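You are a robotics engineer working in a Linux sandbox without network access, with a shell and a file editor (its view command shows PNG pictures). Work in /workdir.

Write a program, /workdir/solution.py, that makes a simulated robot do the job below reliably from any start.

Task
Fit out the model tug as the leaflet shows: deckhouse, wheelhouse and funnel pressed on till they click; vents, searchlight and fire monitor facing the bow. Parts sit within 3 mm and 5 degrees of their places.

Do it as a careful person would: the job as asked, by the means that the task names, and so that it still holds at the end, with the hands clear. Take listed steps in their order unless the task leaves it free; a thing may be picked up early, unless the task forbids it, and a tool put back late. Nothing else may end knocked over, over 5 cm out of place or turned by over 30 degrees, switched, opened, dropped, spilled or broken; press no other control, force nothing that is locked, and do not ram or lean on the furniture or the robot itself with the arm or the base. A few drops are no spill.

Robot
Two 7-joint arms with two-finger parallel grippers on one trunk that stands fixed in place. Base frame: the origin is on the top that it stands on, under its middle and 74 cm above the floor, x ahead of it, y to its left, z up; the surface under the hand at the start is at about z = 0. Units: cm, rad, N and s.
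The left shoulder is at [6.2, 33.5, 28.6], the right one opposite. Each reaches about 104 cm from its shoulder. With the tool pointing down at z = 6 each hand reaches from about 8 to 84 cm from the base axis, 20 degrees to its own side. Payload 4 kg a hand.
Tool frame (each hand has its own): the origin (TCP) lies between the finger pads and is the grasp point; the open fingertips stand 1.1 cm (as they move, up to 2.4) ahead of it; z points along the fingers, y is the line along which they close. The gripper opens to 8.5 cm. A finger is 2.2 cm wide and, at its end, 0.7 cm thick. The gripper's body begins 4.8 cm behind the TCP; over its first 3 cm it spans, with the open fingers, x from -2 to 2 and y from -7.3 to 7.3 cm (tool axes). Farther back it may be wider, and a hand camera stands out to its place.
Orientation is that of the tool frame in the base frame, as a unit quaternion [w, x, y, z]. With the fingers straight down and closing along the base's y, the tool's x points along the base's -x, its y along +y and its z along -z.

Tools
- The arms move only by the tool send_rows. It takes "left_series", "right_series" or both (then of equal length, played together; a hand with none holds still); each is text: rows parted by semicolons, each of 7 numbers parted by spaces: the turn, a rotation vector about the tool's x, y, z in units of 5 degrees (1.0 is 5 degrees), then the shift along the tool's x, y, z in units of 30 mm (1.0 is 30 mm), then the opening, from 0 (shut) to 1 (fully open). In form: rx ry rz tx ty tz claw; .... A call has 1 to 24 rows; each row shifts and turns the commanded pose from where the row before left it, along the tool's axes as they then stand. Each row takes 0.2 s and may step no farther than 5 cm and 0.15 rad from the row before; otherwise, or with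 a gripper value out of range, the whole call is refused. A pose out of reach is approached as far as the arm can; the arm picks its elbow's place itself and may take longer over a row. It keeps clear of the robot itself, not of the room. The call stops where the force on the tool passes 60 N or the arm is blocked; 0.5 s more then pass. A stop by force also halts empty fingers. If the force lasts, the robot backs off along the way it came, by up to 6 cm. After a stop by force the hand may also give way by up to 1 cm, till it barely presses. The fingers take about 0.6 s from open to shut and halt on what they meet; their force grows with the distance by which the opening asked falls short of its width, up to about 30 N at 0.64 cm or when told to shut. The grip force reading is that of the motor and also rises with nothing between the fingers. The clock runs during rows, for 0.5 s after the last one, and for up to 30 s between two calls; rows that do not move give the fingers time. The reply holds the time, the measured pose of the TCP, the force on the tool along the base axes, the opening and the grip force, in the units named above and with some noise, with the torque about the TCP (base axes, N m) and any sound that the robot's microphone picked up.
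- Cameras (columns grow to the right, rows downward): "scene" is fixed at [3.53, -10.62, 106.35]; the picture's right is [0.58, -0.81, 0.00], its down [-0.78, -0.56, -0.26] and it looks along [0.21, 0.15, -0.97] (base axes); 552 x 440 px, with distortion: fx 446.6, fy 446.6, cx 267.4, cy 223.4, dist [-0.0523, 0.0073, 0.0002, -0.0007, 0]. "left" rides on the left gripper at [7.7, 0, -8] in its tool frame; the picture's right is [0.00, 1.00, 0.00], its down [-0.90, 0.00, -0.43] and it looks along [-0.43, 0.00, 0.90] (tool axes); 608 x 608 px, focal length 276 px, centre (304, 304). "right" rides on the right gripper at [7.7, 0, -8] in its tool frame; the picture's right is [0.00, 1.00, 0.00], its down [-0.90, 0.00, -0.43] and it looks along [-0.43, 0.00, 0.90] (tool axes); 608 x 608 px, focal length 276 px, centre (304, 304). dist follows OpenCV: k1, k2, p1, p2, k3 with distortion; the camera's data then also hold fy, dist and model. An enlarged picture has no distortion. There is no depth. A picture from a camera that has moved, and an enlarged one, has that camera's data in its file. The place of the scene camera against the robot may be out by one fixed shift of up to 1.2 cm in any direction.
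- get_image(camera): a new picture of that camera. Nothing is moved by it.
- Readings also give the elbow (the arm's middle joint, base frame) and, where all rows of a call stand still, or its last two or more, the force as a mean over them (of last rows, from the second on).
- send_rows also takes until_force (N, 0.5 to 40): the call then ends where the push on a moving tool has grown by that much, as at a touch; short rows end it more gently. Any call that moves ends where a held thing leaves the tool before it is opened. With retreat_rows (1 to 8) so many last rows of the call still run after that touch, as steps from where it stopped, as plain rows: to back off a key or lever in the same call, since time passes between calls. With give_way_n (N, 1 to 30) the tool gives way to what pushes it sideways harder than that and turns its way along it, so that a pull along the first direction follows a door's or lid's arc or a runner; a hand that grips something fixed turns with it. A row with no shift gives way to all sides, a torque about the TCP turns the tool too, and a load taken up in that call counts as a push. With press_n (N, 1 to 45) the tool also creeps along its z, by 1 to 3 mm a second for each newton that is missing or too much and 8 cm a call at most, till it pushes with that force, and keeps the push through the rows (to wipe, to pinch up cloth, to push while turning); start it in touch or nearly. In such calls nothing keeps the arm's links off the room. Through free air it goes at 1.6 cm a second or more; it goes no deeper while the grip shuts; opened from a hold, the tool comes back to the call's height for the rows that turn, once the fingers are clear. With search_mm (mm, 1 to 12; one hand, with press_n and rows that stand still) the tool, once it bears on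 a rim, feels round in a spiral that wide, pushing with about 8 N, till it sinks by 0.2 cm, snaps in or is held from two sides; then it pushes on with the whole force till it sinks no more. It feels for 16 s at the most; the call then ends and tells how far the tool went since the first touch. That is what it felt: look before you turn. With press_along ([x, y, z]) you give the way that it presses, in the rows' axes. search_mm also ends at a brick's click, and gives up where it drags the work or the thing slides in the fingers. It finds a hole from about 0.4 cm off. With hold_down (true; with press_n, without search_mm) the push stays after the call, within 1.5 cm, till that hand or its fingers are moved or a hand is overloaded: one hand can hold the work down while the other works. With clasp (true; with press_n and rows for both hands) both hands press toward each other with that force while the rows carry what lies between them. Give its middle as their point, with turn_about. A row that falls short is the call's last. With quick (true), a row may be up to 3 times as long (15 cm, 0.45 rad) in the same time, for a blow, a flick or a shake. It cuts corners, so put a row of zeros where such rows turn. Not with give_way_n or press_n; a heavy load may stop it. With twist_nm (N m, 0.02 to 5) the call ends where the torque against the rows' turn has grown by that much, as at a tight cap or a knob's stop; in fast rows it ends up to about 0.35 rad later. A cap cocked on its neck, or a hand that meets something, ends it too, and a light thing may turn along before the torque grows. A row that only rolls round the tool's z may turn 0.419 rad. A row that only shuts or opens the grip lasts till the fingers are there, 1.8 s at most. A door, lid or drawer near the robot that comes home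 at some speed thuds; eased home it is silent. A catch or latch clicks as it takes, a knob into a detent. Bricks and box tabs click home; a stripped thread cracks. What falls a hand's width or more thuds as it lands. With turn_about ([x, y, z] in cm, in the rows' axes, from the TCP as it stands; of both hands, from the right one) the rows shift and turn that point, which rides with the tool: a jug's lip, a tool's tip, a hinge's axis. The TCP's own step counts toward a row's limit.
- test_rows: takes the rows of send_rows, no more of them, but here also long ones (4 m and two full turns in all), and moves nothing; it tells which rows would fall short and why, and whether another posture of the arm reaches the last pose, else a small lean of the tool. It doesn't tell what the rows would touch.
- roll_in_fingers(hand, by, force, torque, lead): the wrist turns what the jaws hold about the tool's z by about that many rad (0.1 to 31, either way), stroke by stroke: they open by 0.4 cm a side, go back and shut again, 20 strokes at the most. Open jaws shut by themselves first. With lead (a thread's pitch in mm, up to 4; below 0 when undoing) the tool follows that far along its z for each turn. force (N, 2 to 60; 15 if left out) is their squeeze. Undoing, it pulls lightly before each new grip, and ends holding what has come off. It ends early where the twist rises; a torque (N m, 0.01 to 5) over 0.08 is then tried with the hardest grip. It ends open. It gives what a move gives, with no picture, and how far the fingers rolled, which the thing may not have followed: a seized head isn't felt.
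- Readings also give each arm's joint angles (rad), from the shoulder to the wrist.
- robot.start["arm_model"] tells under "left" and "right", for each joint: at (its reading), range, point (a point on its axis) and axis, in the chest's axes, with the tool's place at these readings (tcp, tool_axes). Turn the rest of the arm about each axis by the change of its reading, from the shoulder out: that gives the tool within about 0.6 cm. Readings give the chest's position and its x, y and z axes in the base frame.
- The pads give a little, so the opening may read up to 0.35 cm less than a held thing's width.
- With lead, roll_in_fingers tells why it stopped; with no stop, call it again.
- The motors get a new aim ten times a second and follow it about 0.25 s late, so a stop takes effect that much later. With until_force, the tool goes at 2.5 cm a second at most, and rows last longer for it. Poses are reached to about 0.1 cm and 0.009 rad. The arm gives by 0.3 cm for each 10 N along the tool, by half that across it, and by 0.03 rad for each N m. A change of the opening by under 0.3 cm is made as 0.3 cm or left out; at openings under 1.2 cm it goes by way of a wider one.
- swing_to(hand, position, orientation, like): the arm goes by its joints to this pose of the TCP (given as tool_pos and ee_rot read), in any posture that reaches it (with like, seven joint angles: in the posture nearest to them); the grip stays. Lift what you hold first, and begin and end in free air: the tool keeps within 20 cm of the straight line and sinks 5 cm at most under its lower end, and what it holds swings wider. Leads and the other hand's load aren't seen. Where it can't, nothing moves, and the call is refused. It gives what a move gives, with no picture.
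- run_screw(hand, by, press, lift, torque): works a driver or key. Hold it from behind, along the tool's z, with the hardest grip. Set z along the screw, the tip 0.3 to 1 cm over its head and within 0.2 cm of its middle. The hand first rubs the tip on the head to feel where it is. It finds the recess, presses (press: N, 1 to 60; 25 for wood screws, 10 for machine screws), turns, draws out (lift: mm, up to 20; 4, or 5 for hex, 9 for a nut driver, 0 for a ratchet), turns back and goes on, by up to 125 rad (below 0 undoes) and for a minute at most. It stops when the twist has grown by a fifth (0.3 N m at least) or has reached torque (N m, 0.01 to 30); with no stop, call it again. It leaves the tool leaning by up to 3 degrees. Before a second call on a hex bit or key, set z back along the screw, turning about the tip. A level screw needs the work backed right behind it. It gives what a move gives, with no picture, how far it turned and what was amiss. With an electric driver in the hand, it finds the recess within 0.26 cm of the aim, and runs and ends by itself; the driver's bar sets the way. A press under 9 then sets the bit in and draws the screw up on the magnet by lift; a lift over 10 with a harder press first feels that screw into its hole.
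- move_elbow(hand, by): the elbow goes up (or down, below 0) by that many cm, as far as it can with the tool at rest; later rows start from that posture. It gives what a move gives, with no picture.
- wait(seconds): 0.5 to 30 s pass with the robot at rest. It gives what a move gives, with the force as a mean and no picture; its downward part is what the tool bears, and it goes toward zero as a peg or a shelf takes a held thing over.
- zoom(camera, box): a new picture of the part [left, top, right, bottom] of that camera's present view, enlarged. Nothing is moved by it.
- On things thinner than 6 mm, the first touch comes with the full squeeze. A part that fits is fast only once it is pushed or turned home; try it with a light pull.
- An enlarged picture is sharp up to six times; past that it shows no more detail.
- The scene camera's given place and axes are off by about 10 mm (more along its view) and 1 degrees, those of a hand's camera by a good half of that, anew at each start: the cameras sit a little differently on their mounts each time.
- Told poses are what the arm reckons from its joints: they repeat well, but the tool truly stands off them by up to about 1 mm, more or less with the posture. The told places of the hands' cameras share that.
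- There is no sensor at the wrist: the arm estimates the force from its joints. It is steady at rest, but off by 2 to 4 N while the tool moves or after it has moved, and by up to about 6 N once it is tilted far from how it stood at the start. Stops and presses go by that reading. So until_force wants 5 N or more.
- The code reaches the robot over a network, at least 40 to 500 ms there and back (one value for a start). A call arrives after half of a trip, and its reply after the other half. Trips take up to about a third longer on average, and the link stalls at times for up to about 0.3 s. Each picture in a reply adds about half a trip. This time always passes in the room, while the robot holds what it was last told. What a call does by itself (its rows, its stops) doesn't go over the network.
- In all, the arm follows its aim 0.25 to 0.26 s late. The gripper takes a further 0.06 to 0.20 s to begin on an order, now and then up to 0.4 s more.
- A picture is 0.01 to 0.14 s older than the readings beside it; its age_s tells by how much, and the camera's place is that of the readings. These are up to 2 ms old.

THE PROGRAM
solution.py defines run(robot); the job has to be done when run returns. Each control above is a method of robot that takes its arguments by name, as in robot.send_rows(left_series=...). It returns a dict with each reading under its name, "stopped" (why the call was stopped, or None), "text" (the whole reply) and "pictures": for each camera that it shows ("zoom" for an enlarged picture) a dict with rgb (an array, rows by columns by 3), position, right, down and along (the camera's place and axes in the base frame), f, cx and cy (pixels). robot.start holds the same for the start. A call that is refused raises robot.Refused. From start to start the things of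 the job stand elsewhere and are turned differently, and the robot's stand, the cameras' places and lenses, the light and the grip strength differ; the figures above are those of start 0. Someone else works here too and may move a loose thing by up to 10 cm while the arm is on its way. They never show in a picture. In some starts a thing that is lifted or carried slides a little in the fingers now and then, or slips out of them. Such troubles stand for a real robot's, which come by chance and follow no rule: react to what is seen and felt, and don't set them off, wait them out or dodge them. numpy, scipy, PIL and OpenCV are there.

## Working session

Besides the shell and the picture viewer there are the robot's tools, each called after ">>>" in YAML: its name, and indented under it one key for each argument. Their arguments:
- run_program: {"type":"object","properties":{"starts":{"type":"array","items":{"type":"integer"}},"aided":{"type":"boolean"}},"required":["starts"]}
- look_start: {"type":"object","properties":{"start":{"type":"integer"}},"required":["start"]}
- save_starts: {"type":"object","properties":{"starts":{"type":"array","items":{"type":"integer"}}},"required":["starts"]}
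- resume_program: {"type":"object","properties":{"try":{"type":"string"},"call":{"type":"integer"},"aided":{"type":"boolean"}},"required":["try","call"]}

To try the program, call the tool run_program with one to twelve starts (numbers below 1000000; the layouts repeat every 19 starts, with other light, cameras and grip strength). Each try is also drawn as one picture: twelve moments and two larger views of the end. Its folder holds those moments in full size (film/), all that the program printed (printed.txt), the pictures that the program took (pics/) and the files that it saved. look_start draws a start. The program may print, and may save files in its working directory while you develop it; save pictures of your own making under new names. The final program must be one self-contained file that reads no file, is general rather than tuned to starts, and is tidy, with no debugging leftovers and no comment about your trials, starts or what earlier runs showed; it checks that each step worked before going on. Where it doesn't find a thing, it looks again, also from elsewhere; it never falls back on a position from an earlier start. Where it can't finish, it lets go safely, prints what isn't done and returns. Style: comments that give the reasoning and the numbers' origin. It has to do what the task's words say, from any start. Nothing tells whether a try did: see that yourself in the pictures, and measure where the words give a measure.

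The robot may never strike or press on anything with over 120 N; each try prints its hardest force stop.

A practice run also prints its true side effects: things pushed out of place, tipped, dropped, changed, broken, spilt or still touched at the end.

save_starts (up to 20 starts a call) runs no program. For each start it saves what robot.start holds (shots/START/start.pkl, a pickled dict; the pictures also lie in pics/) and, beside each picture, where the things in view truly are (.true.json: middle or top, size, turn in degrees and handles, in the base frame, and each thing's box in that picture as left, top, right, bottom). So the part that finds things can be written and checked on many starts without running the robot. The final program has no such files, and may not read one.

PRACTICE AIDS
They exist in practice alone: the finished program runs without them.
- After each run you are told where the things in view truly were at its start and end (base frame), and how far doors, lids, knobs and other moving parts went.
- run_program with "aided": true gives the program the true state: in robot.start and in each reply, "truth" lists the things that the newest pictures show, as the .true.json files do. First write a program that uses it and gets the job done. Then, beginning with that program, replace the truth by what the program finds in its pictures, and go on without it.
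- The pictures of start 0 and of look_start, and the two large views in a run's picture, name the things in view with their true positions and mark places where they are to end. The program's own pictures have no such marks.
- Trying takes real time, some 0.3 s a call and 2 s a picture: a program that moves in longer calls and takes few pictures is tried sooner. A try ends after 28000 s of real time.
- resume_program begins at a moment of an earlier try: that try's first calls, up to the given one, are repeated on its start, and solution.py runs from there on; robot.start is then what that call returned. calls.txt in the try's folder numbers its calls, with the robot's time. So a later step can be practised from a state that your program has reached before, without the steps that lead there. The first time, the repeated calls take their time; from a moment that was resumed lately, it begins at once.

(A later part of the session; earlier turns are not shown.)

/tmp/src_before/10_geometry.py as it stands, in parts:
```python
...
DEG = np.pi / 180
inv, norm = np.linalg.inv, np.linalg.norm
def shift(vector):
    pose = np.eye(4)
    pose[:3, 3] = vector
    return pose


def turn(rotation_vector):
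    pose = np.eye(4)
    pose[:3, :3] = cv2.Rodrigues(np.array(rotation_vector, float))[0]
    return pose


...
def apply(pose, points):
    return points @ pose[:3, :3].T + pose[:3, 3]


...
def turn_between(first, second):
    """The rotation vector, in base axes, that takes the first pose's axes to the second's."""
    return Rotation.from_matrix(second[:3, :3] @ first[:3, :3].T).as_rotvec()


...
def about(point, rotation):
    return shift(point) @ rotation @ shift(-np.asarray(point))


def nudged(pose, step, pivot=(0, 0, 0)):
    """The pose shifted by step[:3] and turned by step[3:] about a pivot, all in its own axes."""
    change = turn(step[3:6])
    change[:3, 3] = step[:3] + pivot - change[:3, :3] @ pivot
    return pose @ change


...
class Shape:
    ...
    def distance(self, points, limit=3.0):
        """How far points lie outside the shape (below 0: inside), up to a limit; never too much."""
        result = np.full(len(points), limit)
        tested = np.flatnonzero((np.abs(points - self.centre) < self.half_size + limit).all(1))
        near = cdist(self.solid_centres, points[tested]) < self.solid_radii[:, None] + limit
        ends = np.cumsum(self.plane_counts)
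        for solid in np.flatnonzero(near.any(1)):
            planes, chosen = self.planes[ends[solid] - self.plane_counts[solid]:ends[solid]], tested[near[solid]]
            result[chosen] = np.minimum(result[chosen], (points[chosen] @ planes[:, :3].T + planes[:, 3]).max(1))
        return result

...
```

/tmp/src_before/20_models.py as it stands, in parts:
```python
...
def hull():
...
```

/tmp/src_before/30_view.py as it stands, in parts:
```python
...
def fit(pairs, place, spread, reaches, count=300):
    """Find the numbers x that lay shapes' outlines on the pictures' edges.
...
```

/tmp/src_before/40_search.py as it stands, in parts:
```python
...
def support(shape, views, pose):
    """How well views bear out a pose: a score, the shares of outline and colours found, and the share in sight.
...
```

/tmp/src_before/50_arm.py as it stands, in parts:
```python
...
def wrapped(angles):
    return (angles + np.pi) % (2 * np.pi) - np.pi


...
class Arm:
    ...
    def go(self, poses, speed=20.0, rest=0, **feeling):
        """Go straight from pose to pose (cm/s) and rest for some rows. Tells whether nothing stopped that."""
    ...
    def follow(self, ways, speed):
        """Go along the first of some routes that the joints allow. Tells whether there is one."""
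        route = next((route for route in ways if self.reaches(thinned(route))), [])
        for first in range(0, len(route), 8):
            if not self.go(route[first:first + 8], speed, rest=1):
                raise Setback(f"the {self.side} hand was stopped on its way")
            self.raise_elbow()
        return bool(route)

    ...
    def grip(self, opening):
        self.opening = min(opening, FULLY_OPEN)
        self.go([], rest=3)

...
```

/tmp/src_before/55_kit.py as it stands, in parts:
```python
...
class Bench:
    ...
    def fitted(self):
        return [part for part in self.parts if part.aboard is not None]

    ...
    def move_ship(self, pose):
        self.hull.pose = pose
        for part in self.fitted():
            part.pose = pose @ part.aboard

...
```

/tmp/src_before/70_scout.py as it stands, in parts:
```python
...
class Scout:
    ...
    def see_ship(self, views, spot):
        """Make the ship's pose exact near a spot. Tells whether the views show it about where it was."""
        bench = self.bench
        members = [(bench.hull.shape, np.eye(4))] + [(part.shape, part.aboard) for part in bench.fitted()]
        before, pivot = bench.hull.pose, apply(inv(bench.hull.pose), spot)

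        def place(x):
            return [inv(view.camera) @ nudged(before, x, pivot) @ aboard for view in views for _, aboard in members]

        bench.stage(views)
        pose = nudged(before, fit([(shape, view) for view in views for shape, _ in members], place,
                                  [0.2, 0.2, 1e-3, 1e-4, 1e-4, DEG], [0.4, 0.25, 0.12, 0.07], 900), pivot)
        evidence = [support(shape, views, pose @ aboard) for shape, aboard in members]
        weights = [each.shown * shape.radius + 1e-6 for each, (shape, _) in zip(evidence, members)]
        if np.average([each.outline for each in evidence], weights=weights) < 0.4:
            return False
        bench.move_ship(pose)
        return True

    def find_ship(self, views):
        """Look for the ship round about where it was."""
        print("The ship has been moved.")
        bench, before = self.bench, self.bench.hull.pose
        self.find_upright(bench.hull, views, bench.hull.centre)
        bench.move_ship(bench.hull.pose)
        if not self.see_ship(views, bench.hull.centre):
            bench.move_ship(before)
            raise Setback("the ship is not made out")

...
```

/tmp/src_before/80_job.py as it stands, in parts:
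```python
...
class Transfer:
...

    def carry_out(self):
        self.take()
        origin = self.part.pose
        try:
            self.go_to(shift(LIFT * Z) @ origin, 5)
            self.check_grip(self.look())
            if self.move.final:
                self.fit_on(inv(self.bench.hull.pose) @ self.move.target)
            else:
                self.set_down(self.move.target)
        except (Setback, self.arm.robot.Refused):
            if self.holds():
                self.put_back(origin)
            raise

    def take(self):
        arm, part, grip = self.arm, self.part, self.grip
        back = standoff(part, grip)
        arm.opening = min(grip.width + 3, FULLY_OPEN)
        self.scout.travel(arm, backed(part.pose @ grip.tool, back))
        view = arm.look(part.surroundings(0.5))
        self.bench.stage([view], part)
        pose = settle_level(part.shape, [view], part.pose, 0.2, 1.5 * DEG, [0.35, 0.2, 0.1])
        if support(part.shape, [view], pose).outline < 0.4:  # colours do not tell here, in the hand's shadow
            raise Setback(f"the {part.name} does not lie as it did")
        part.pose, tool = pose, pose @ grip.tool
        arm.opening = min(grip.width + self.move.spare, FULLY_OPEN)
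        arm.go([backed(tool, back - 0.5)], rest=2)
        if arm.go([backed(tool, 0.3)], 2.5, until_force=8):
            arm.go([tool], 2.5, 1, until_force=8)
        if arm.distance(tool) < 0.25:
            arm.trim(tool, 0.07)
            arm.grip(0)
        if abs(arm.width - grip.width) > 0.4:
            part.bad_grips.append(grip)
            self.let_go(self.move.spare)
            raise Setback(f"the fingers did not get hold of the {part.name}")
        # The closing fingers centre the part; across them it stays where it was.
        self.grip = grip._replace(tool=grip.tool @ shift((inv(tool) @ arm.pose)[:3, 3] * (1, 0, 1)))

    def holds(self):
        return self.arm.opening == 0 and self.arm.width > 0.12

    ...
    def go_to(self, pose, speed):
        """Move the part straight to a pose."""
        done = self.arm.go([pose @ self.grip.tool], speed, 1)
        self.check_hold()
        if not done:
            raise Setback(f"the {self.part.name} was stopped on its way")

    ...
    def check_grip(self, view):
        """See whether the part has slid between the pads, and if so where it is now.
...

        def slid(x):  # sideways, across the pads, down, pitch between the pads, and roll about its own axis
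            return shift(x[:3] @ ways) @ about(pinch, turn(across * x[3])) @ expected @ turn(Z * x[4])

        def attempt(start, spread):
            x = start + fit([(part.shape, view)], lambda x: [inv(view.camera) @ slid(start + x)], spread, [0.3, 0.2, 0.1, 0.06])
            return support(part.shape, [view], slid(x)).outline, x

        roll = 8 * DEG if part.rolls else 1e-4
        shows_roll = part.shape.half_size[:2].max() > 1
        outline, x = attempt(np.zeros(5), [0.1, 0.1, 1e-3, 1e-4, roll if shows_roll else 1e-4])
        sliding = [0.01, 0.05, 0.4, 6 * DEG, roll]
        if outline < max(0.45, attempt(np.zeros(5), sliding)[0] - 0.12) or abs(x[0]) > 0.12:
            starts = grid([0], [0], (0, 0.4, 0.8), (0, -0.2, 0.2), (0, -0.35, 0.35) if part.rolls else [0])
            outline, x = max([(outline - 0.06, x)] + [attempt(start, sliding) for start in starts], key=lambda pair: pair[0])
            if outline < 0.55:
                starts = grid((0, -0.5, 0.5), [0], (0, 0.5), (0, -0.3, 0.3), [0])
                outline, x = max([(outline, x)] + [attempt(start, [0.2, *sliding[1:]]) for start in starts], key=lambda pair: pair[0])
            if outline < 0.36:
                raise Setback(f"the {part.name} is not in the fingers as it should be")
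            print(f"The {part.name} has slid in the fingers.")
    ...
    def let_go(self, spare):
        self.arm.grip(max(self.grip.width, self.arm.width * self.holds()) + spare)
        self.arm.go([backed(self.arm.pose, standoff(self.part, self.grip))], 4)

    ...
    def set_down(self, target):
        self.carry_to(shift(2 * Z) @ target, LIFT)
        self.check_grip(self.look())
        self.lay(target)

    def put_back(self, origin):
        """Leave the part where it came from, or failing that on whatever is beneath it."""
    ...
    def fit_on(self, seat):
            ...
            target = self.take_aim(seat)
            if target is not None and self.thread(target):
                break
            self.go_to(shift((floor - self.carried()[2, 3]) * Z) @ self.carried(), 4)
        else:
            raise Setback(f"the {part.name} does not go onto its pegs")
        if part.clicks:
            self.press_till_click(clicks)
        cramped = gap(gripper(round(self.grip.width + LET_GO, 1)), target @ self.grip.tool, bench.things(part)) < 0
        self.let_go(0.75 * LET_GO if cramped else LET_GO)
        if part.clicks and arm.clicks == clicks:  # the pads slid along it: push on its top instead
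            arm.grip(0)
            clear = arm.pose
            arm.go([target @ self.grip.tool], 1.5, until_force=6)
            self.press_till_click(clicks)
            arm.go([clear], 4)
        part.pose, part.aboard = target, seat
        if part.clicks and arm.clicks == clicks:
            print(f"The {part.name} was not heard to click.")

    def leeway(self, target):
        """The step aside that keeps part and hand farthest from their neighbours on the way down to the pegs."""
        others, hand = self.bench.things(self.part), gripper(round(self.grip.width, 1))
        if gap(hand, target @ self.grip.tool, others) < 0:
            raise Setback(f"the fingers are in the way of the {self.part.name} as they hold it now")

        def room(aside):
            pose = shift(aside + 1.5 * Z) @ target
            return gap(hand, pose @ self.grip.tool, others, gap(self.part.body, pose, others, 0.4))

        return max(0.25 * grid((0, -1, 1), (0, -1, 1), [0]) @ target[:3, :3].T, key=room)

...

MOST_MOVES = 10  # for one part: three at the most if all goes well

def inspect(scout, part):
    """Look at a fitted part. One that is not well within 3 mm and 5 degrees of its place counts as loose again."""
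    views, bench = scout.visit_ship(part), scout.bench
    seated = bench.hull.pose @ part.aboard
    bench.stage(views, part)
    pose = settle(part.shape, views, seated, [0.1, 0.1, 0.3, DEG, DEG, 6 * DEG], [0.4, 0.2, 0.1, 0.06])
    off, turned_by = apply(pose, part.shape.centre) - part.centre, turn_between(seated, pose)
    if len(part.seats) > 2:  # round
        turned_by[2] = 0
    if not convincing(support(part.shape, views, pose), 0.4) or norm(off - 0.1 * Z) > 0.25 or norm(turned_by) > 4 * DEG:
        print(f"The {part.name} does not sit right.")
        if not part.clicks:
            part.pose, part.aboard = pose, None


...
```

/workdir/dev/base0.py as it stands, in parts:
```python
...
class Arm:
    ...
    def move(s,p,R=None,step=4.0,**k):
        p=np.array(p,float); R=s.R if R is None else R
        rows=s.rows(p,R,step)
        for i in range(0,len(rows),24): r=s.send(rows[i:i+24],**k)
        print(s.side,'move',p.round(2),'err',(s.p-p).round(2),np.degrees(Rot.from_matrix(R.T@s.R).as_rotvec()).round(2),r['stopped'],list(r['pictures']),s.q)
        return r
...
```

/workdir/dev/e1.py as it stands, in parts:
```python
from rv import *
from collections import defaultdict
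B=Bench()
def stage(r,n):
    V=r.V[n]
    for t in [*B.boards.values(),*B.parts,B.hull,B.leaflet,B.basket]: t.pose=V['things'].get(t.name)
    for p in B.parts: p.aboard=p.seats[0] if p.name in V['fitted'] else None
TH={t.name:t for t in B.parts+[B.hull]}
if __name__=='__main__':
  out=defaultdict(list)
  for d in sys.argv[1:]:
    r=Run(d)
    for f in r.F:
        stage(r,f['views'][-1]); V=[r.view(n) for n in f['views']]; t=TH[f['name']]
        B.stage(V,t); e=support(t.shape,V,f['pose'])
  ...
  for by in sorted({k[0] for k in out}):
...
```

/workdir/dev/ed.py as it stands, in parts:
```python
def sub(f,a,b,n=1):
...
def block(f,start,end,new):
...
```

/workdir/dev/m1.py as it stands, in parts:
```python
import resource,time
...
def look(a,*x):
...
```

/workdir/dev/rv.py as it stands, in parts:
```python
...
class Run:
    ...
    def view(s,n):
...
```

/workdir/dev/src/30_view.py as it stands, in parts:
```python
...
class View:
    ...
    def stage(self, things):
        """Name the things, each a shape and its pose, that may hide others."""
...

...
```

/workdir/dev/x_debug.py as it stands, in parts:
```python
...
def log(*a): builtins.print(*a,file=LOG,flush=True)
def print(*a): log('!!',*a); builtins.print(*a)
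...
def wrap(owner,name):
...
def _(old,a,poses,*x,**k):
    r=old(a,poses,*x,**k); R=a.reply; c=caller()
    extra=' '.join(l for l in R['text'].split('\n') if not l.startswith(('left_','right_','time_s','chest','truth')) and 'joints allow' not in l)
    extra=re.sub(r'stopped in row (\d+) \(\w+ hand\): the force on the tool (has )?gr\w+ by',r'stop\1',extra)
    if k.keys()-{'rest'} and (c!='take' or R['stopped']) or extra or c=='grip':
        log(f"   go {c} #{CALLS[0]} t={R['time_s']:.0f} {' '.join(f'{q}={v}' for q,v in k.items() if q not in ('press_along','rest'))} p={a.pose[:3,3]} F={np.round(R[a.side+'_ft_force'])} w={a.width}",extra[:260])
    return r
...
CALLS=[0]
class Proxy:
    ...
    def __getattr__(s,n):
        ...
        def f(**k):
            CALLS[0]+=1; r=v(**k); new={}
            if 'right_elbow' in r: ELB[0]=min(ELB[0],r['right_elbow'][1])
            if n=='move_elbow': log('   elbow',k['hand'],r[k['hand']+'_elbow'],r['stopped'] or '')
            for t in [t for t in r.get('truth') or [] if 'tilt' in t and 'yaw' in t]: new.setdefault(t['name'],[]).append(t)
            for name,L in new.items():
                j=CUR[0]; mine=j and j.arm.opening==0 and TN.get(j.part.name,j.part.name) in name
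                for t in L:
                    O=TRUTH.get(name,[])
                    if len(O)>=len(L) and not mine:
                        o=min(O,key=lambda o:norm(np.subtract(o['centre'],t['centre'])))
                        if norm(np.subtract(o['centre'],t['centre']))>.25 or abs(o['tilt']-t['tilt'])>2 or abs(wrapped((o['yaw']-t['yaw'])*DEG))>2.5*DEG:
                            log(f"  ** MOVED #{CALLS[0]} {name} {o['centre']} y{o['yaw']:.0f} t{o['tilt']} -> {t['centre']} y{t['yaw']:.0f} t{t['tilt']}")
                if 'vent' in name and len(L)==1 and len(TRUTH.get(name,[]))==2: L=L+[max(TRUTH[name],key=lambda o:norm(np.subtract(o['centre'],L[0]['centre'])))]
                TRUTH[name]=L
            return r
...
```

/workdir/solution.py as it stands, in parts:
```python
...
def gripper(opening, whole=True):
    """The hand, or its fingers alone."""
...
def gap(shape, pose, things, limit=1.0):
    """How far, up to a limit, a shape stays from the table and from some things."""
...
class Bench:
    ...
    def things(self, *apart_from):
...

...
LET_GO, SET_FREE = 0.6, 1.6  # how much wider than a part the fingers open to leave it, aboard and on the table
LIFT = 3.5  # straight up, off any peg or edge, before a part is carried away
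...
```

```bash
cd /workdir/dev; for s in 210 221 223 225 226; do echo "== $s"; ./lg 016_start$s 190 | grep -A1 -E "^!! (The .* (slid|sit)|Setb)" | grep -v -E "^--|has slid" ; ./lg 016_start$s 150 | grep MOVED; done; grep -n "elbow right" ../runs/016_start226/log.txt
```

```text
== 210
 grip v20 50 67 67 89 27 89 67 28 89 [-0.01 0 0.61] [0 -0.6 0] w=4.79 t1 y-79 TRUE d=[0.1 -0.1 0] t1 y-79
!! Setback: the funnel slipped out of the fingers.
 ** MOVED #470 yellow funnel [29.4, 14.2, 1.3] y134 t90 -> [30.0, 13.6, 1.3] y131 t91
 grip v97 39 51 51 46 37 74 72 76 50 [-0.01 0.02 0.39] [12.5 -10.4 -0.1] w=2.58 t103 y135 TRUE d=[0 0 -0.1] t102 y134
 grip v98 27 27 27 28 27 78 83 78 19 [-0.28 -0.01 1.02] [-25.2 -24.4 -7.9] w=2.58 t117 y-90 TRUE d=[0 0 0.] t125 y-104
 ** MOVED #470 yellow funnel [29.4, 14.2, 1.3] y134 t90 -> [30.0, 13.6, 1.3] y131 t91
 ** MOVED #515 yellow funnel [31.3, 25.0, 3.2] y-109 t119 -> [30.7, 25.1, 2.2] y-122 t90
== 221
!! The flagstaff does not sit right.
 others hull68/75 boar75/97 port68/62 star78/52
 ** MOVED #309 orange lifeboat [45.0, 25.0, 2.4] y-91 t29 -> [45.0, 30.0, 0.9] y-84 t80
== 223
 grip v20 78 88 88 88 45 88 66 44 88 [0 0 0.22] [0 -0.2 0] w=4.79 t0 y-137 TRUE d=[-0.1 -0.1 0] t0 y-137
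!! Setback: the fingers did not get hold of the port vent.
 others boar80/99 funn72/79
 grip v89 68 82 82 82 82 82 82 82 82 [-0.02 -0.01 0.04] [0.2 -3.2 1.9] w=1.25 t3 y-139 TRUE d=[-0.1 0 -0.1] t1 y-137
 grip v119 39 88 88 88 78 88 87 83 88 [0 0.01 0.43] [0 -0.8 0.] w=3.8 t1 y-137 TRUE d=[0.1 -0.1 -0.1] t1 y-137
 ** MOVED #412 cowl vent [44.0, 24.0, 1.8] y-161 t80 -> [44.3, 24.1, 1.5] y110 t91
== 225
 grip v19 41 76 76 76 20 77 19 20 38 [0 0.05 -0.18] [0 -0.5 0] w=4.84 t7 y-153 TRUE d=[-0.1 0.1 0.] t8 y-154
 grip v40 49 73 73 74 28 72 74 68 28 [0.12 -0.01 0.2] [0 -2.4 0.] w=3.6 t2 y54 TRUE d=[-0.1 -0.1 0] t3 y-126
 grip v80 66 71 71 72 70 72 73 70 72 [0.01 0.01 0.16] [0 1.6 3.1] w=1.24 t2 y51 TRUE d=[0.1 0 0.1] t1 y54
!! Setback: the wheelhouse does not lie as it did.
 others boar78/95 roof77/97 fire52/78 sear47/63 mast61/79
 grip v120 72 84 84 85 65 65 85 60 18 [0.02 0 -0.07] [0 -1.3 0] w=4.4 t1 y54 TRUE d=[0 0 0.] t1 y54
 ** MOVED #547 brown wheelhouse [37.4, -24.5, 2.4] y-172 t0 -> [42.4, -24.9, 2.4] y-171 t0
== 226
 grip v49 54 68 68 62 68 21 21 68 20 [0.01 -0.01 -0.01] [0 1.1 0.] w=5.0 t1 y-8 TRUE d=[0.1 0 0.1] t0 y-8
 ** MOVED #198 green anchor windlass [31.9, -2.6, 7.3] y171 t3 -> [31.9, -2.6, 7.2] y171 t0
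11:   elbow right [2.81, -36.21, 70.4] 
12:   elbow right [0.6, -37.81, 70.0] 
48:   elbow right [13.4, -57.01, 62.4] 
52:   elbow right [19.09, -34.31, 68.59] 
53:   elbow right [23.3, -16.09, 63.01] 
210:   elbow right [16.9, -23.59, 68.1] 
226:   elbow right [28.9, -38.1, 63.5] 
293:   elbow right [0.3, -37.3, 70.09] 
```

```bash
cd /workdir/dev; sed -n 44,62p ../runs/016_start226/log.txt | sed 's/  */ /g' | cut -c1-200; echo; ./lg 016_start221 | grep -A17 -m1 "PLAN flagstaff"; echo;  ./lg 016_start223 | grep -B1 -A16 -m1 "PLAN.* port vent"; ./lg 016_start210 | grep -A17 "PLAN mast" | grep -E "PLAN|grip v|SEATED"
```

```text
 elbow left [0.39, 37.11, 70.09] 
 others boar76/96 whee76/66 roof58/95 fire48/78 sear55/82 mast70/79
 found windlass v[24, 26] 13:75/83/100 low 0.16 c=[ 34.19 -40.52 1.82] t27 y56 TRUE d=[ 0. 0. -0.1] t27 y-124
PLAN windlass right 4s at 1808s #172 final=True w=1.96 y=[1. 0. 0.] tip=[ 0. -0.47 0.52] lean 21->16 spare 1.5 take=[ 34.07 -41.23 3.32] leave=[31.96 -2.46 9.02]
 elbow right [13.4, -57.01, 62.4] 
 take windlass v[28] 13:83/89/100 c=[ 34.25 -40.56 1.65] t27 y56 TRUE d=[-0. 0.1 0. ] t27 y-124
 go grip #181 t=370 p=[ 34.14 -41.32 3.3 ] F=[-0. 2. -1.] w=2.04 
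 grip v29 76 76 [-0.05 0.05 -0. ] [0. 0. 0.] w=2.04 t27 y56 TRUE d=[-0.1 -0. 0. ] t25 y-123
 elbow right [19.09, -34.31, 68.59] 
 elbow right [23.3, -16.09, 63.01] 
 grip v30 74 75 [ 0.01 -0. -0. ] [-0. 0. -0.] w=2.0 t0 y-9 TRUE d=[-0. 0.2 -0. ] t3 y171
 ship True hull65 deck66 [-0.02 0.03] 0.59
 grip v31 79 77 [-0. -0. 0.] [0. 0. 0.] w=2.0 t0 y-9 TRUE d=[0. 0.2 0. ] t3 y171
 ship True [-0.01 0.01] -0.06
 trim 4 calls, left [ 0.01 -0.02 0.01] 0.0029
 go thread #196 t=396 until_force=6 p=[31.91 -2.5 9.06] F=[-2. 1. -0.] w=2.0 stopped in row 11 (right hand): the force on the tool changed by as much as was asked; the commanded pose now lies on the r
 go press_down #197 t=398 press_n=10 p=[31.91 -2.49 9.05] F=[-2. -2. 11.] w=2.0 
 thread True [ 0.02 -0.13 0.05]
 ** MOVED #198 green anchor windlass [31.9, -2.6, 7.3] y171 t3 -> [31.9, -2.6, 7.2] y171 t0

PLAN flagstaff left 6s at 2436s #389 final=True w=1.08 y=[0 -1. 0] tip=[-0.08 0 0.86] lean 16->16 spare 1.5 take=[23. 20.17 4.07] leave=[12.11 -0.36 9.37]
 take flagstaff v[76] 6:88/85/100 c=[23.08 21.42 3.64] t0 y-94 TRUE d=[0 0 0] t0 y-94
 go grip #396 t=870 p=[23.02 20.16 4.03] F=[-1. 0 1.] w=1.08 
 grip v77 72 78 [-0.09 -0.04 0.03] [0 0 0.1] w=1.08 t0 y-94 TRUE d=[0 -0.1 0] t1 y-94
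 grip v78 64 72 [0.01 -0.01 0] [0.2 0 0.6] w=1.08 t0 y-15 TRUE d=[0.1 0 0.] t1 y-14
 ship True life91 [0.04 0.03] -0.3
 grip v79 66 71 [-0.01 -0.05 0.] [1.1 0 3.7] w=1.08 t0 y-18 TRUE d=[0.1 -0.2 0] t1 y-13
 ship True life90 [-0.02 -0.01] 0.08
 trim 4 calls, left [0.04 0 -0.02] 0.0034
 go thread #409 t=898 until_force=6 p=[12.18 -0.33 9.32] F=[0 1. 3.] w=1.08 row 11 touch
 go press_down #410 t=900 press_n=10 p=[12.18 -0.35 9.31] F=[-1. 2. 10.] w=1.08 
 thread True [-0.04 0 -0.02]
 go grip #411 t=903 p=[12.18 -0.34 9.31] F=[0 1. 3.] w=1.63 
 ship True life76 flag79 [-0.02 -0.1] 0.83
 inspect flagstaff v[80, 81] 6:84/85/99 c=[10.91 -0.2 9.03] t0 y-9 TRUE d=[0 0 -0.1] t0 y-10
 SEATED flagstaff [0.03 -0.06 0.09] [-0.1 -0.1 4.1]
!! The flagstaff does not sit right.
 others hull68/75 boar75/97 port68/62 star78/52

 found port vent v[64, 66] 2:82/85/59 low 0.50 c=[43.12 43.5 1.95] t51 y172 TRUE d=[0 -0.1 -0.2] t55 y172
PLAN aside port vent left 37s at 2320s #362 final=False w=1.43 y=[0.98 0.21 0] tip=[0.21 -0.38 1.76] lean 16->16 spare 1.5 take=[43.04 43.22 4.04] leave=[43.99 23.71 4.42]
PLAN port vent left 52s at 2320s #362 final=False w=1.43 y=[0.98 0.21 0] tip=[0.21 -0.38 1.76] lean 16->16 spare 1.5 take=[43.04 43.22 4.04] leave=[43.99 23.71 4.42]
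 take port vent v[68] 5:79/95/100 c=[43.09 43.23 1.95] t51 y173 TRUE d=[0 0.2 -0.2] t55 y172
 go grip #372 t=764 p=[43. 42.94 4.1] F=[-1. 2. 2.] w=0.0 
 go grip #373 t=766 p=[43. 42.94 4.09] F=[-1. 2. 2.] w=2.87 
!! Setback: the fingers did not get hold of the port vent.
 others boar80/99 funn72/79
 found port vent v[69, 71] 3:87/67/55 low 0.10 c=[42.9 43.62 0.88] t84 y-167 TRUE d=[0.1 -0.1 0.] t80 y-158
PLAN aside port vent left 9s at 2425s #394 final=False w=1.00 y=[-0.53 0.85 0.] tip=[0.46 0.28 1.64] lean 48->48 spare 1.5 take=[43.04 41.84 2.88] leave=[44.08 22.22 3.76]
PLAN port vent left 10s at 2425s #394 final=False w=1.00 y=[-0.53 0.85 0.] tip=[0.46 0.28 1.64] lean 48->48 spare 1.5 take=[43.04 41.84 2.88] leave=[44.08 22.22 3.76]
 take port vent v[73] 7:93/71/100 c=[42.97 43.53 0.78] t84 y-167 TRUE d=[0 0 0.1] t80 y-158
 go grip #404 t=812 p=[43.1 41.73 2.89] F=[-2. 2. 0.] w=1.12 
 grip v74 88 87 [-0.02 -0.01 -0.02] [0 0 0] w=1.12 t84 y-167 TRUE d=[0 0 0.1] t80 y-159
 grip v75 88 81 [0 0.01 -0.01] [0 0 0] w=1.12 t84 y-169 TRUE d=[0 0 0.1] t80 y-162
 go lay #411 t=825 until_force=5 p=[44.11 22.21 3.75] F=[-1. 2. 0] w=1.12 row 12 touch
 ** MOVED #412 cowl vent [44.0, 24.0, 1.8] y-161 t80 -> [44.3, 24.1, 1.5] y110 t91
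 go grip #412 t=827 p=[44.11 22.21 3.75] F=[-2. 2. -1.] w=2.71 
PLAN mast right 4s at 3296s #825 final=True w=0.72 y=[1. 0 0.] tip=[0 -0.13 5.01] lean 8->8 spare 1.5 take=[23.35 -22.39 7.38] leave=[29.25 -3.23 15.99]
 grip v161 65 63 [-0.05 0 0.01] [0 0 0.] w=0.51 t0 y-108 TRUE d=[0.1 0 0.] t0 y72
 grip v162 65 67 [0 0 0] [0 0 0.1] w=0.51 t0 y-78 TRUE d=[0.1 0.1 0.] t0 y102
```

```bash
cd /workdir/dev; export OMP_NUM_THREADS=1; cat > i1.py <<'E'
from e1 import *
TN={'hull':'tug hull','deckhouse':'white deckhouse','wheelhouse':'brown wheel','port vent':'vent','starboard vent':'vent'}
def tru(V,name,c): return min([t for k,L in V['truth'].items() if TN.get(name,name) in k for t in L],key=lambda t:norm(c-t['centre']))
yaw=lambda P:np.arctan2(P[1,0],P[0,0])/DEG
if __name__=='__main__':
  out=defaultdict(list)
  for d in sys.argv[1:]:
    r=Run(d); hy=[]
    for f in r.F:
        V=r.V[f['views'][-1]]
        if f['by']=='see_ship': hy.append(yaw(f['pose'])-yaw(r.V[14]['things']['hull']))
        if f['by']!='inspect': continue
        p=TH[f['name']]; t=tru(V,p.name,apply(f['pose'],p.shape.centre)); k=len(p.seats)
        if k<3: out[TN.get(p.name,p.name)].append(wrapped(k*(yaw(f['pose'])-t['yaw'])*DEG)/DEG/k)
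    print(d,'hull yaw drift',np.std(hy).round(2),np.min(hy).round(1),np.max(hy).round(1), 'first',(yaw(r.V[14]['things']['hull'])-tru(V,'hull',np.zeros(3))['yaw']).round(1))
  for k,v in out.items(): print(k,len(v),f'{np.mean(v):.1f} {np.std(v):.1f} {np.min(v):.1f} {np.max(v):.1f}')
E
python3 i1.py 014_start190 014_start197 016_start2{10,21,23,25,26}; for s in 210 223 225; do ./lg 016_start$s | grep -E "SEATED (mast|.*vent)" | tr '\n' ';'; echo; done; ./lg 016_start210 | grep -A12 "grip v162"
```

```text
014_start190 hull yaw drift 0.35 -0.2 1.2 first -0.3
014_start197 hull yaw drift 0.16 -0.7 0.1 first 0.4
016_start210 hull yaw drift 0.32 -0.7 0.8 first -0.4
016_start221 hull yaw drift 0.26 -0.7 0.3 first 0.3
016_start223 hull yaw drift 0.27 -1.5 0.2 first 0.2
016_start225 hull yaw drift 0.28 -0.7 0.7 first -0.2
016_start226 hull yaw drift 0.19 -0.4 0.6 first -0.3
white deckhouse 7 -0.0 0.3 -0.4 0.4
windlass 7 -0.0 0.3 -0.7 0.4
winch 7 -0.1 0.4 -0.9 0.4
lifeboat 7 -0.1 0.3 -0.4 0.5
flagstaff 15 -0.1 0.2 -0.4 0.7
vent 28 -0.0 0.6 -1.9 1.2
brown wheel 7 -0.1 0.2 -0.3 0.2
roof 7 0.0 0.3 -0.3 0.5
fire monitor 14 -0.2 0.3 -0.5 0.3
searchlight 14 0.1 0.5 -0.8 1.0
mast 8 -0.1 0.2 -0.4 0.2
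 SEATED port vent [0.03 -0.01 0.08] [0.2 0.1 1.4]; SEATED starboard vent [0.01 -0.01 0.05] [0 0 0.]; SEATED mast [0.02 0.04 0.09] [0 0 -3.3]; SEATED port vent [0.02 -0.01 0.03] [0 0.4 1.3]; SEATED starboard vent [0.01 -0.01 0.04] [0 0.1 -0.2];
 SEATED port vent [0.02 -0.02 0.06] [0.3 0.1 2.4]; SEATED starboard vent [0.01 -0.05 0.11] [0.3 0.2 0.9]; SEATED mast [0.01 0.02 0.05] [0.1 0 -0.1]; SEATED port vent [0.05 -0.01 0.13] [0.3 0.2 2.3]; SEATED starboard vent [0.05 -0.02 0.09] [0.2 0.1 0.5];
 SEATED port vent [0 0 0.03] [0 0.1 0.3]; SEATED starboard vent [0 -0.02 0.04] [-0.1 0.1 3.3]; SEATED mast [-0.01 0 -0.01] [0 -0.1 -0.5]; SEATED port vent [0 0 -0.02] [0 -0.1 -0.4]; SEATED starboard vent [0 0.01 0.04] [-0.3 0.4 3.2];
 grip v162 65 67 [0 0 0] [0 0 0.1] w=0.51 t0 y-78 TRUE d=[0.1 0.1 0.] t0 y102
 ship True hull68 deck51 wind53 winc59 life47 port74 star65 funn64 whee67 [0.03 0.1] -0.79
 go go_to #842 t=1341 p=[29.34 -2.81 17.22] F=[0 -2. 1.] w=0.51 head pan, tilt: [-0.098, 1.075]
 grip v163 66 67 [0 0 0] [0 0 0.1] w=0.51 t0 y-78 TRUE d=[0.1 0.1 0] t0 y102
 ship True deck49 wind49 winc64 port76 star63 funn59 whee85 roof36 fire48 [-0.02 0] -0.05
 go trim #844 t=1344 p=[29.32 -3.05 16.98] F=[1. -1. 1.] w=0.51 head pan, tilt: [-0.098, 1.075]
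 go trim #845 t=1346 p=[29.26 -3.18 16.85] F=[0 -2. 1.] w=0.51 head pan, tilt: [-0.098, 1.075]
 go trim #846 t=1347 p=[29.34 -3.08 16.94] F=[1. -1. 2.] w=0.51 head pan, tilt: [-0.098, 1.075]
 go trim #847 t=1348 p=[29.32 -3.15 17.01] F=[1. -1. 1.] w=0.51 head pan, tilt: [-0.098, 1.075]
 trim 4 calls, left [0 -0.03 0.07] 0.0043
 go thread #848 t=1352 until_force=6 p=[29.34 -3.08 15.94] F=[1. -1. 2.] w=0.51 head pan, tilt: [-0.098, 1.075] row 12 touch
 go press_down #849 t=1354 press_n=10 p=[29.34 -3.09 15.93] F=[-1. -1. 8.] w=0.51 head pan, tilt: [-0.098, 1.075]
 thread True [0.02 0.03 -0.01]
```

```bash
cd /workdir/dev; export OMP_NUM_THREADS=1; cat > i2.py <<'E'
from i1 import *
def trial(views,spot,before,swing):
    members=[(B.hull.shape,np.eye(4))]+[(p.shape,p.aboard) for p in B.fitted()]
    B.move_ship(before); pivot=apply(inv(before),spot); B.stage(views)
    place=lambda x:[inv(v.camera)@nudged(before,x,pivot)@a for v in views for _,a in members]
    pose=nudged(before,fit([(s,v) for v in views for s,_ in members],place,[.2,.2,1e-3,1e-4,1e-4,swing],[.4,.25,.12,.07],900),pivot)
    E=[support(s,views,pose@a) for s,a in members]; w=[e.shown*s.radius+1e-6 for e,(s,_) in zip(E,members)]
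    return np.average([e.outline for e in E],weights=w),yaw(pose)-yaw(before),sum(w)
r=Run(sys.argv[1]); H=r.V[14]['things']['hull']; out=[]
for i,f in enumerate(r.F):
    if f['by']!='see_ship' or len(f['views'])!=2: continue
    g=r.F[i+1]; stage(r,f['views'][-1]); V=[r.view(n) for n in f['views']]; spot=apply(g['pose'],TH[g['name']].shape.centre)
    a=trial(V,spot,H,1e-5); b=trial(V,spot,H,DEG); c=trial(V,spot,about(spot,turn(Z*2*DEG))@H,1e-5)
    out.append(f"{g['name'][:4]} w{a[2]:.0f} {a[0]*100:.0f} {(b[0]-a[0])*100:+.0f} {b[1]:.1f} p{(b[0]-c[0])*100:+.0f}")
print(' | '.join(out))
E
python3 i2.py 016_start221 > /tmp/1 & python3 i2.py 016_start223; wait; cat /tmp/1
```

```text
deck w15 66 -0 -0.0 p+24 | wind w7 69 -0 -0.2 p+26 | winc w9 69 +0 -0.0 p+20 | life w10 72 +0 -0.1 p+20 | flag w9 60 +1 -0.1 p+8 | port w11 77 +0 0.1 p+27 | star w8 68 -3 0.2 p+11 | funn w11 64 -0 0.1 p+22 | whee w13 73 -3 -0.1 p+28 | roof w13 56 -0 0.0 p+16 | fire w7 52 +1 -0.3 p+4 | sear w10 56 +7 -1.3 p+20 | mast w16 62 -0 0.1 p+17 | flag w9 68 +1 -0.1 p+14 | port w13 57 +0 0.2 p+12 | star w9 63 -1 0.1 p+13 | fire w13 62 +2 -0.2 p+20 | sear w9 68 -2 -0.3 p+22
deck w16 72 +5 -0.0 p+39 | wind w8 81 +1 0.1 p+29 | winc w8 82 +0 0.0 p+30 | life w9 73 -1 -0.3 p+17 | flag w7 76 -2 0.3 p+12 | flag w7 70 +2 -0.6 p+13 | port w8 79 +0 0.0 p+29 | star w11 79 +0 -0.1 p+22 | funn w13 80 -0 -0.0 p+28 | whee w13 72 +1 0.1 p+32 | roof w16 70 -0 -0.0 p+28 | fire w12 70 +2 -0.2 p+19 | sear w9 65 +1 -0.3 p+24 | mast w19 60 +4 -0.2 p+21 | flag w7 70 +0 -0.6 p+10 | port w13 72 +1 -0.2 p+27 | star w11 62 -0 -0.2 p+19 | fire w14 68 +1 -0.2 p+23 | sear w10 69 +1 -0.5 p+26
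```

```bash
cd /workdir/dev; python3 - <<'E'
from ed import *
f='src/70_scout.py'
block(f,'''        bench.stage(views)
        pose = nudged(before, fit(''','    def find_ship','''        def attempt(swing):
            pose = nudged(before, fit([(shape, view) for view in views for shape, _ in members], place,
                                      [0.2, 0.2, 1e-3, 1e-4, 1e-4, swing], [0.4, 0.25, 0.12, 0.07], 900), pivot)
            evidence = [support(shape, views, pose @ aboard) for shape, aboard in members]
            weights = [each.shown * shape.radius + 1e-6 for each, (shape, _) in zip(evidence, members)]
            return np.average([each.outline for each in evidence], weights=weights), pose

        # A close view tells the heading less well than the survey did, so that is kept unless the view is against it.
        bench.stage(views)
        kept, swung = attempt(1e-5), attempt(DEG)
        outline, pose = swung if swung[0] > kept[0] + 0.08 else kept
        if outline > 0.4:
            bench.move_ship(pose)
        return outline > 0.4

''')
f='src/80_job.py'
block(f,"        roll = 8 * DEG if part.rolls","        if outline < max(0.45",'''        outline, x = attempt(np.zeros(5), [0.1, 0.1, 1e-3, 1e-4, 1e-4])
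        sliding = [0.01, 0.05, 0.4, 6 * DEG, 8 * DEG if part.rolls else 1e-4]
''')
block(f,"    def carry_out","    def take(",'''    def carry_out(self):
        self.take()
        origin, target = self.part.pose, self.move.target
        seat = inv(self.bench.hull.pose) @ target
        try:
            if self.move.final and norm((origin - target)[:3, 3]) < 0.25 and origin[2, 2] > 0.999:
                self.turn_on_peg(seat)
                return
            self.go_to(shift(LIFT * Z) @ origin, 5)
            self.check_grip(self.look())
            if self.move.final:
                self.fit_on(seat)
            else:
                self.set_down(target)
        except (Setback, self.arm.robot.Refused):
            if self.holds():
                self.put_back(origin)
            raise

''')
block(f,"        cramped = gap(","        if part.clicks and arm.clicks == clicks:  #","        self.leave_aboard(seat)\n")
sub(f,"        part.pose, part.aboard = target, seat\n","")
sub(f,'''    def leeway(''','''    def turn_on_peg(self, seat):
        """A part that sits on its peg but faces the wrong way need not come off."""
        spin = turn_between(self.part.pose, self.move.target)[2]
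        self.arm.go([about(self.part.pose[:3, 3], turn(Z * spin)) @ self.arm.pose], 4, 1)
        self.leave_aboard(seat)

    def leave_aboard(self, seat):
        part = self.part
        part.pose, part.aboard = self.bench.hull.pose @ seat, seat
        opened = gripper(round(self.grip.width + LET_GO, 1))
        cramped = gap(opened, part.pose @ self.grip.tool, self.bench.things(part)) < 0
        self.let_go(0.75 * LET_GO if cramped else LET_GO)

    def leeway(''')
sub(f,'''norm(off - 0.1 * Z) > 0.25 or norm(turned_by) > 4 * DEG:''','''norm(off - 0.1 * Z) > 0.25 or norm(turned_by) > MOST_TURN:''')
sub(f,'''MOST_MOVES = 10 ''','''MOST_TURN = 3 * DEG  # of the 5 degrees allowed: two views tell a turn to within 2
MOST_MOVES = 10 ''')
f='src/50_arm.py'
sub(f,"range(0, len(route), 8)","range(0, len(route), 4)"); sub(f,"route[first:first + 8]","route[first:first + 4]"); sub(f,"by=5)","by=15)")
f='src/10_geometry.py'
sub(f,"        result = np.full(len(points), limit)\n","        points, result = points.astype(np.float32), np.full(len(points), limit)\n")
f='x_debug.py'
sub(f,"            if n=='move_elbow'","            if n=='send_rows' and 'right_series' in k and r['right_elbow'][1]<-47: log('   WIDE',CALLS[0],r['right_elbow'],r['right_tool_pos'],r['right_joint angles'])\n            if n=='move_elbow'")
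sub(f,"'chest','truth')","'chest','truth','head pan')")
E
cat > x_tw.py <<'E'
SEEN=set()
@wrap(None,'inspect')
def _(old,s,p):
    global MOST_TURN
    MOST_TURN=(0.9 if p.rolls and not p.clicks and p.name not in SEEN else 3)*DEG; SEEN.add(p.name); old(s,p)
E
python3 mk.py x_debug.py x_tw.py; OMP_NUM_THREADS=1 NORGB=1 timeout 8 python3 m1.py 016_start210; P='mast' python3 g1.py 014_start197; python3 -m pyflakes ../solution.py 2>&1 | head
```

```text
import 87 peak 87 cpu 1
bench 120 peak 197 cpu 2
014_start197 
mast  v189 72 T3,3,-1 E3,3,-1,t1 | v190 68 T2,2,-5 E3,2,-5,t0 | v191 69 T-5,2,-4 E-4,2,-4,t0 |
mast  v199 68 T0,-3,0 E0,-3,0,t0 | v200 63 T0,-3,0 E0,-3,0,t1 | v201 60 T-1,-4,0 E-2,-4,0,t1 |
python3.13: No module named pyflakes
```

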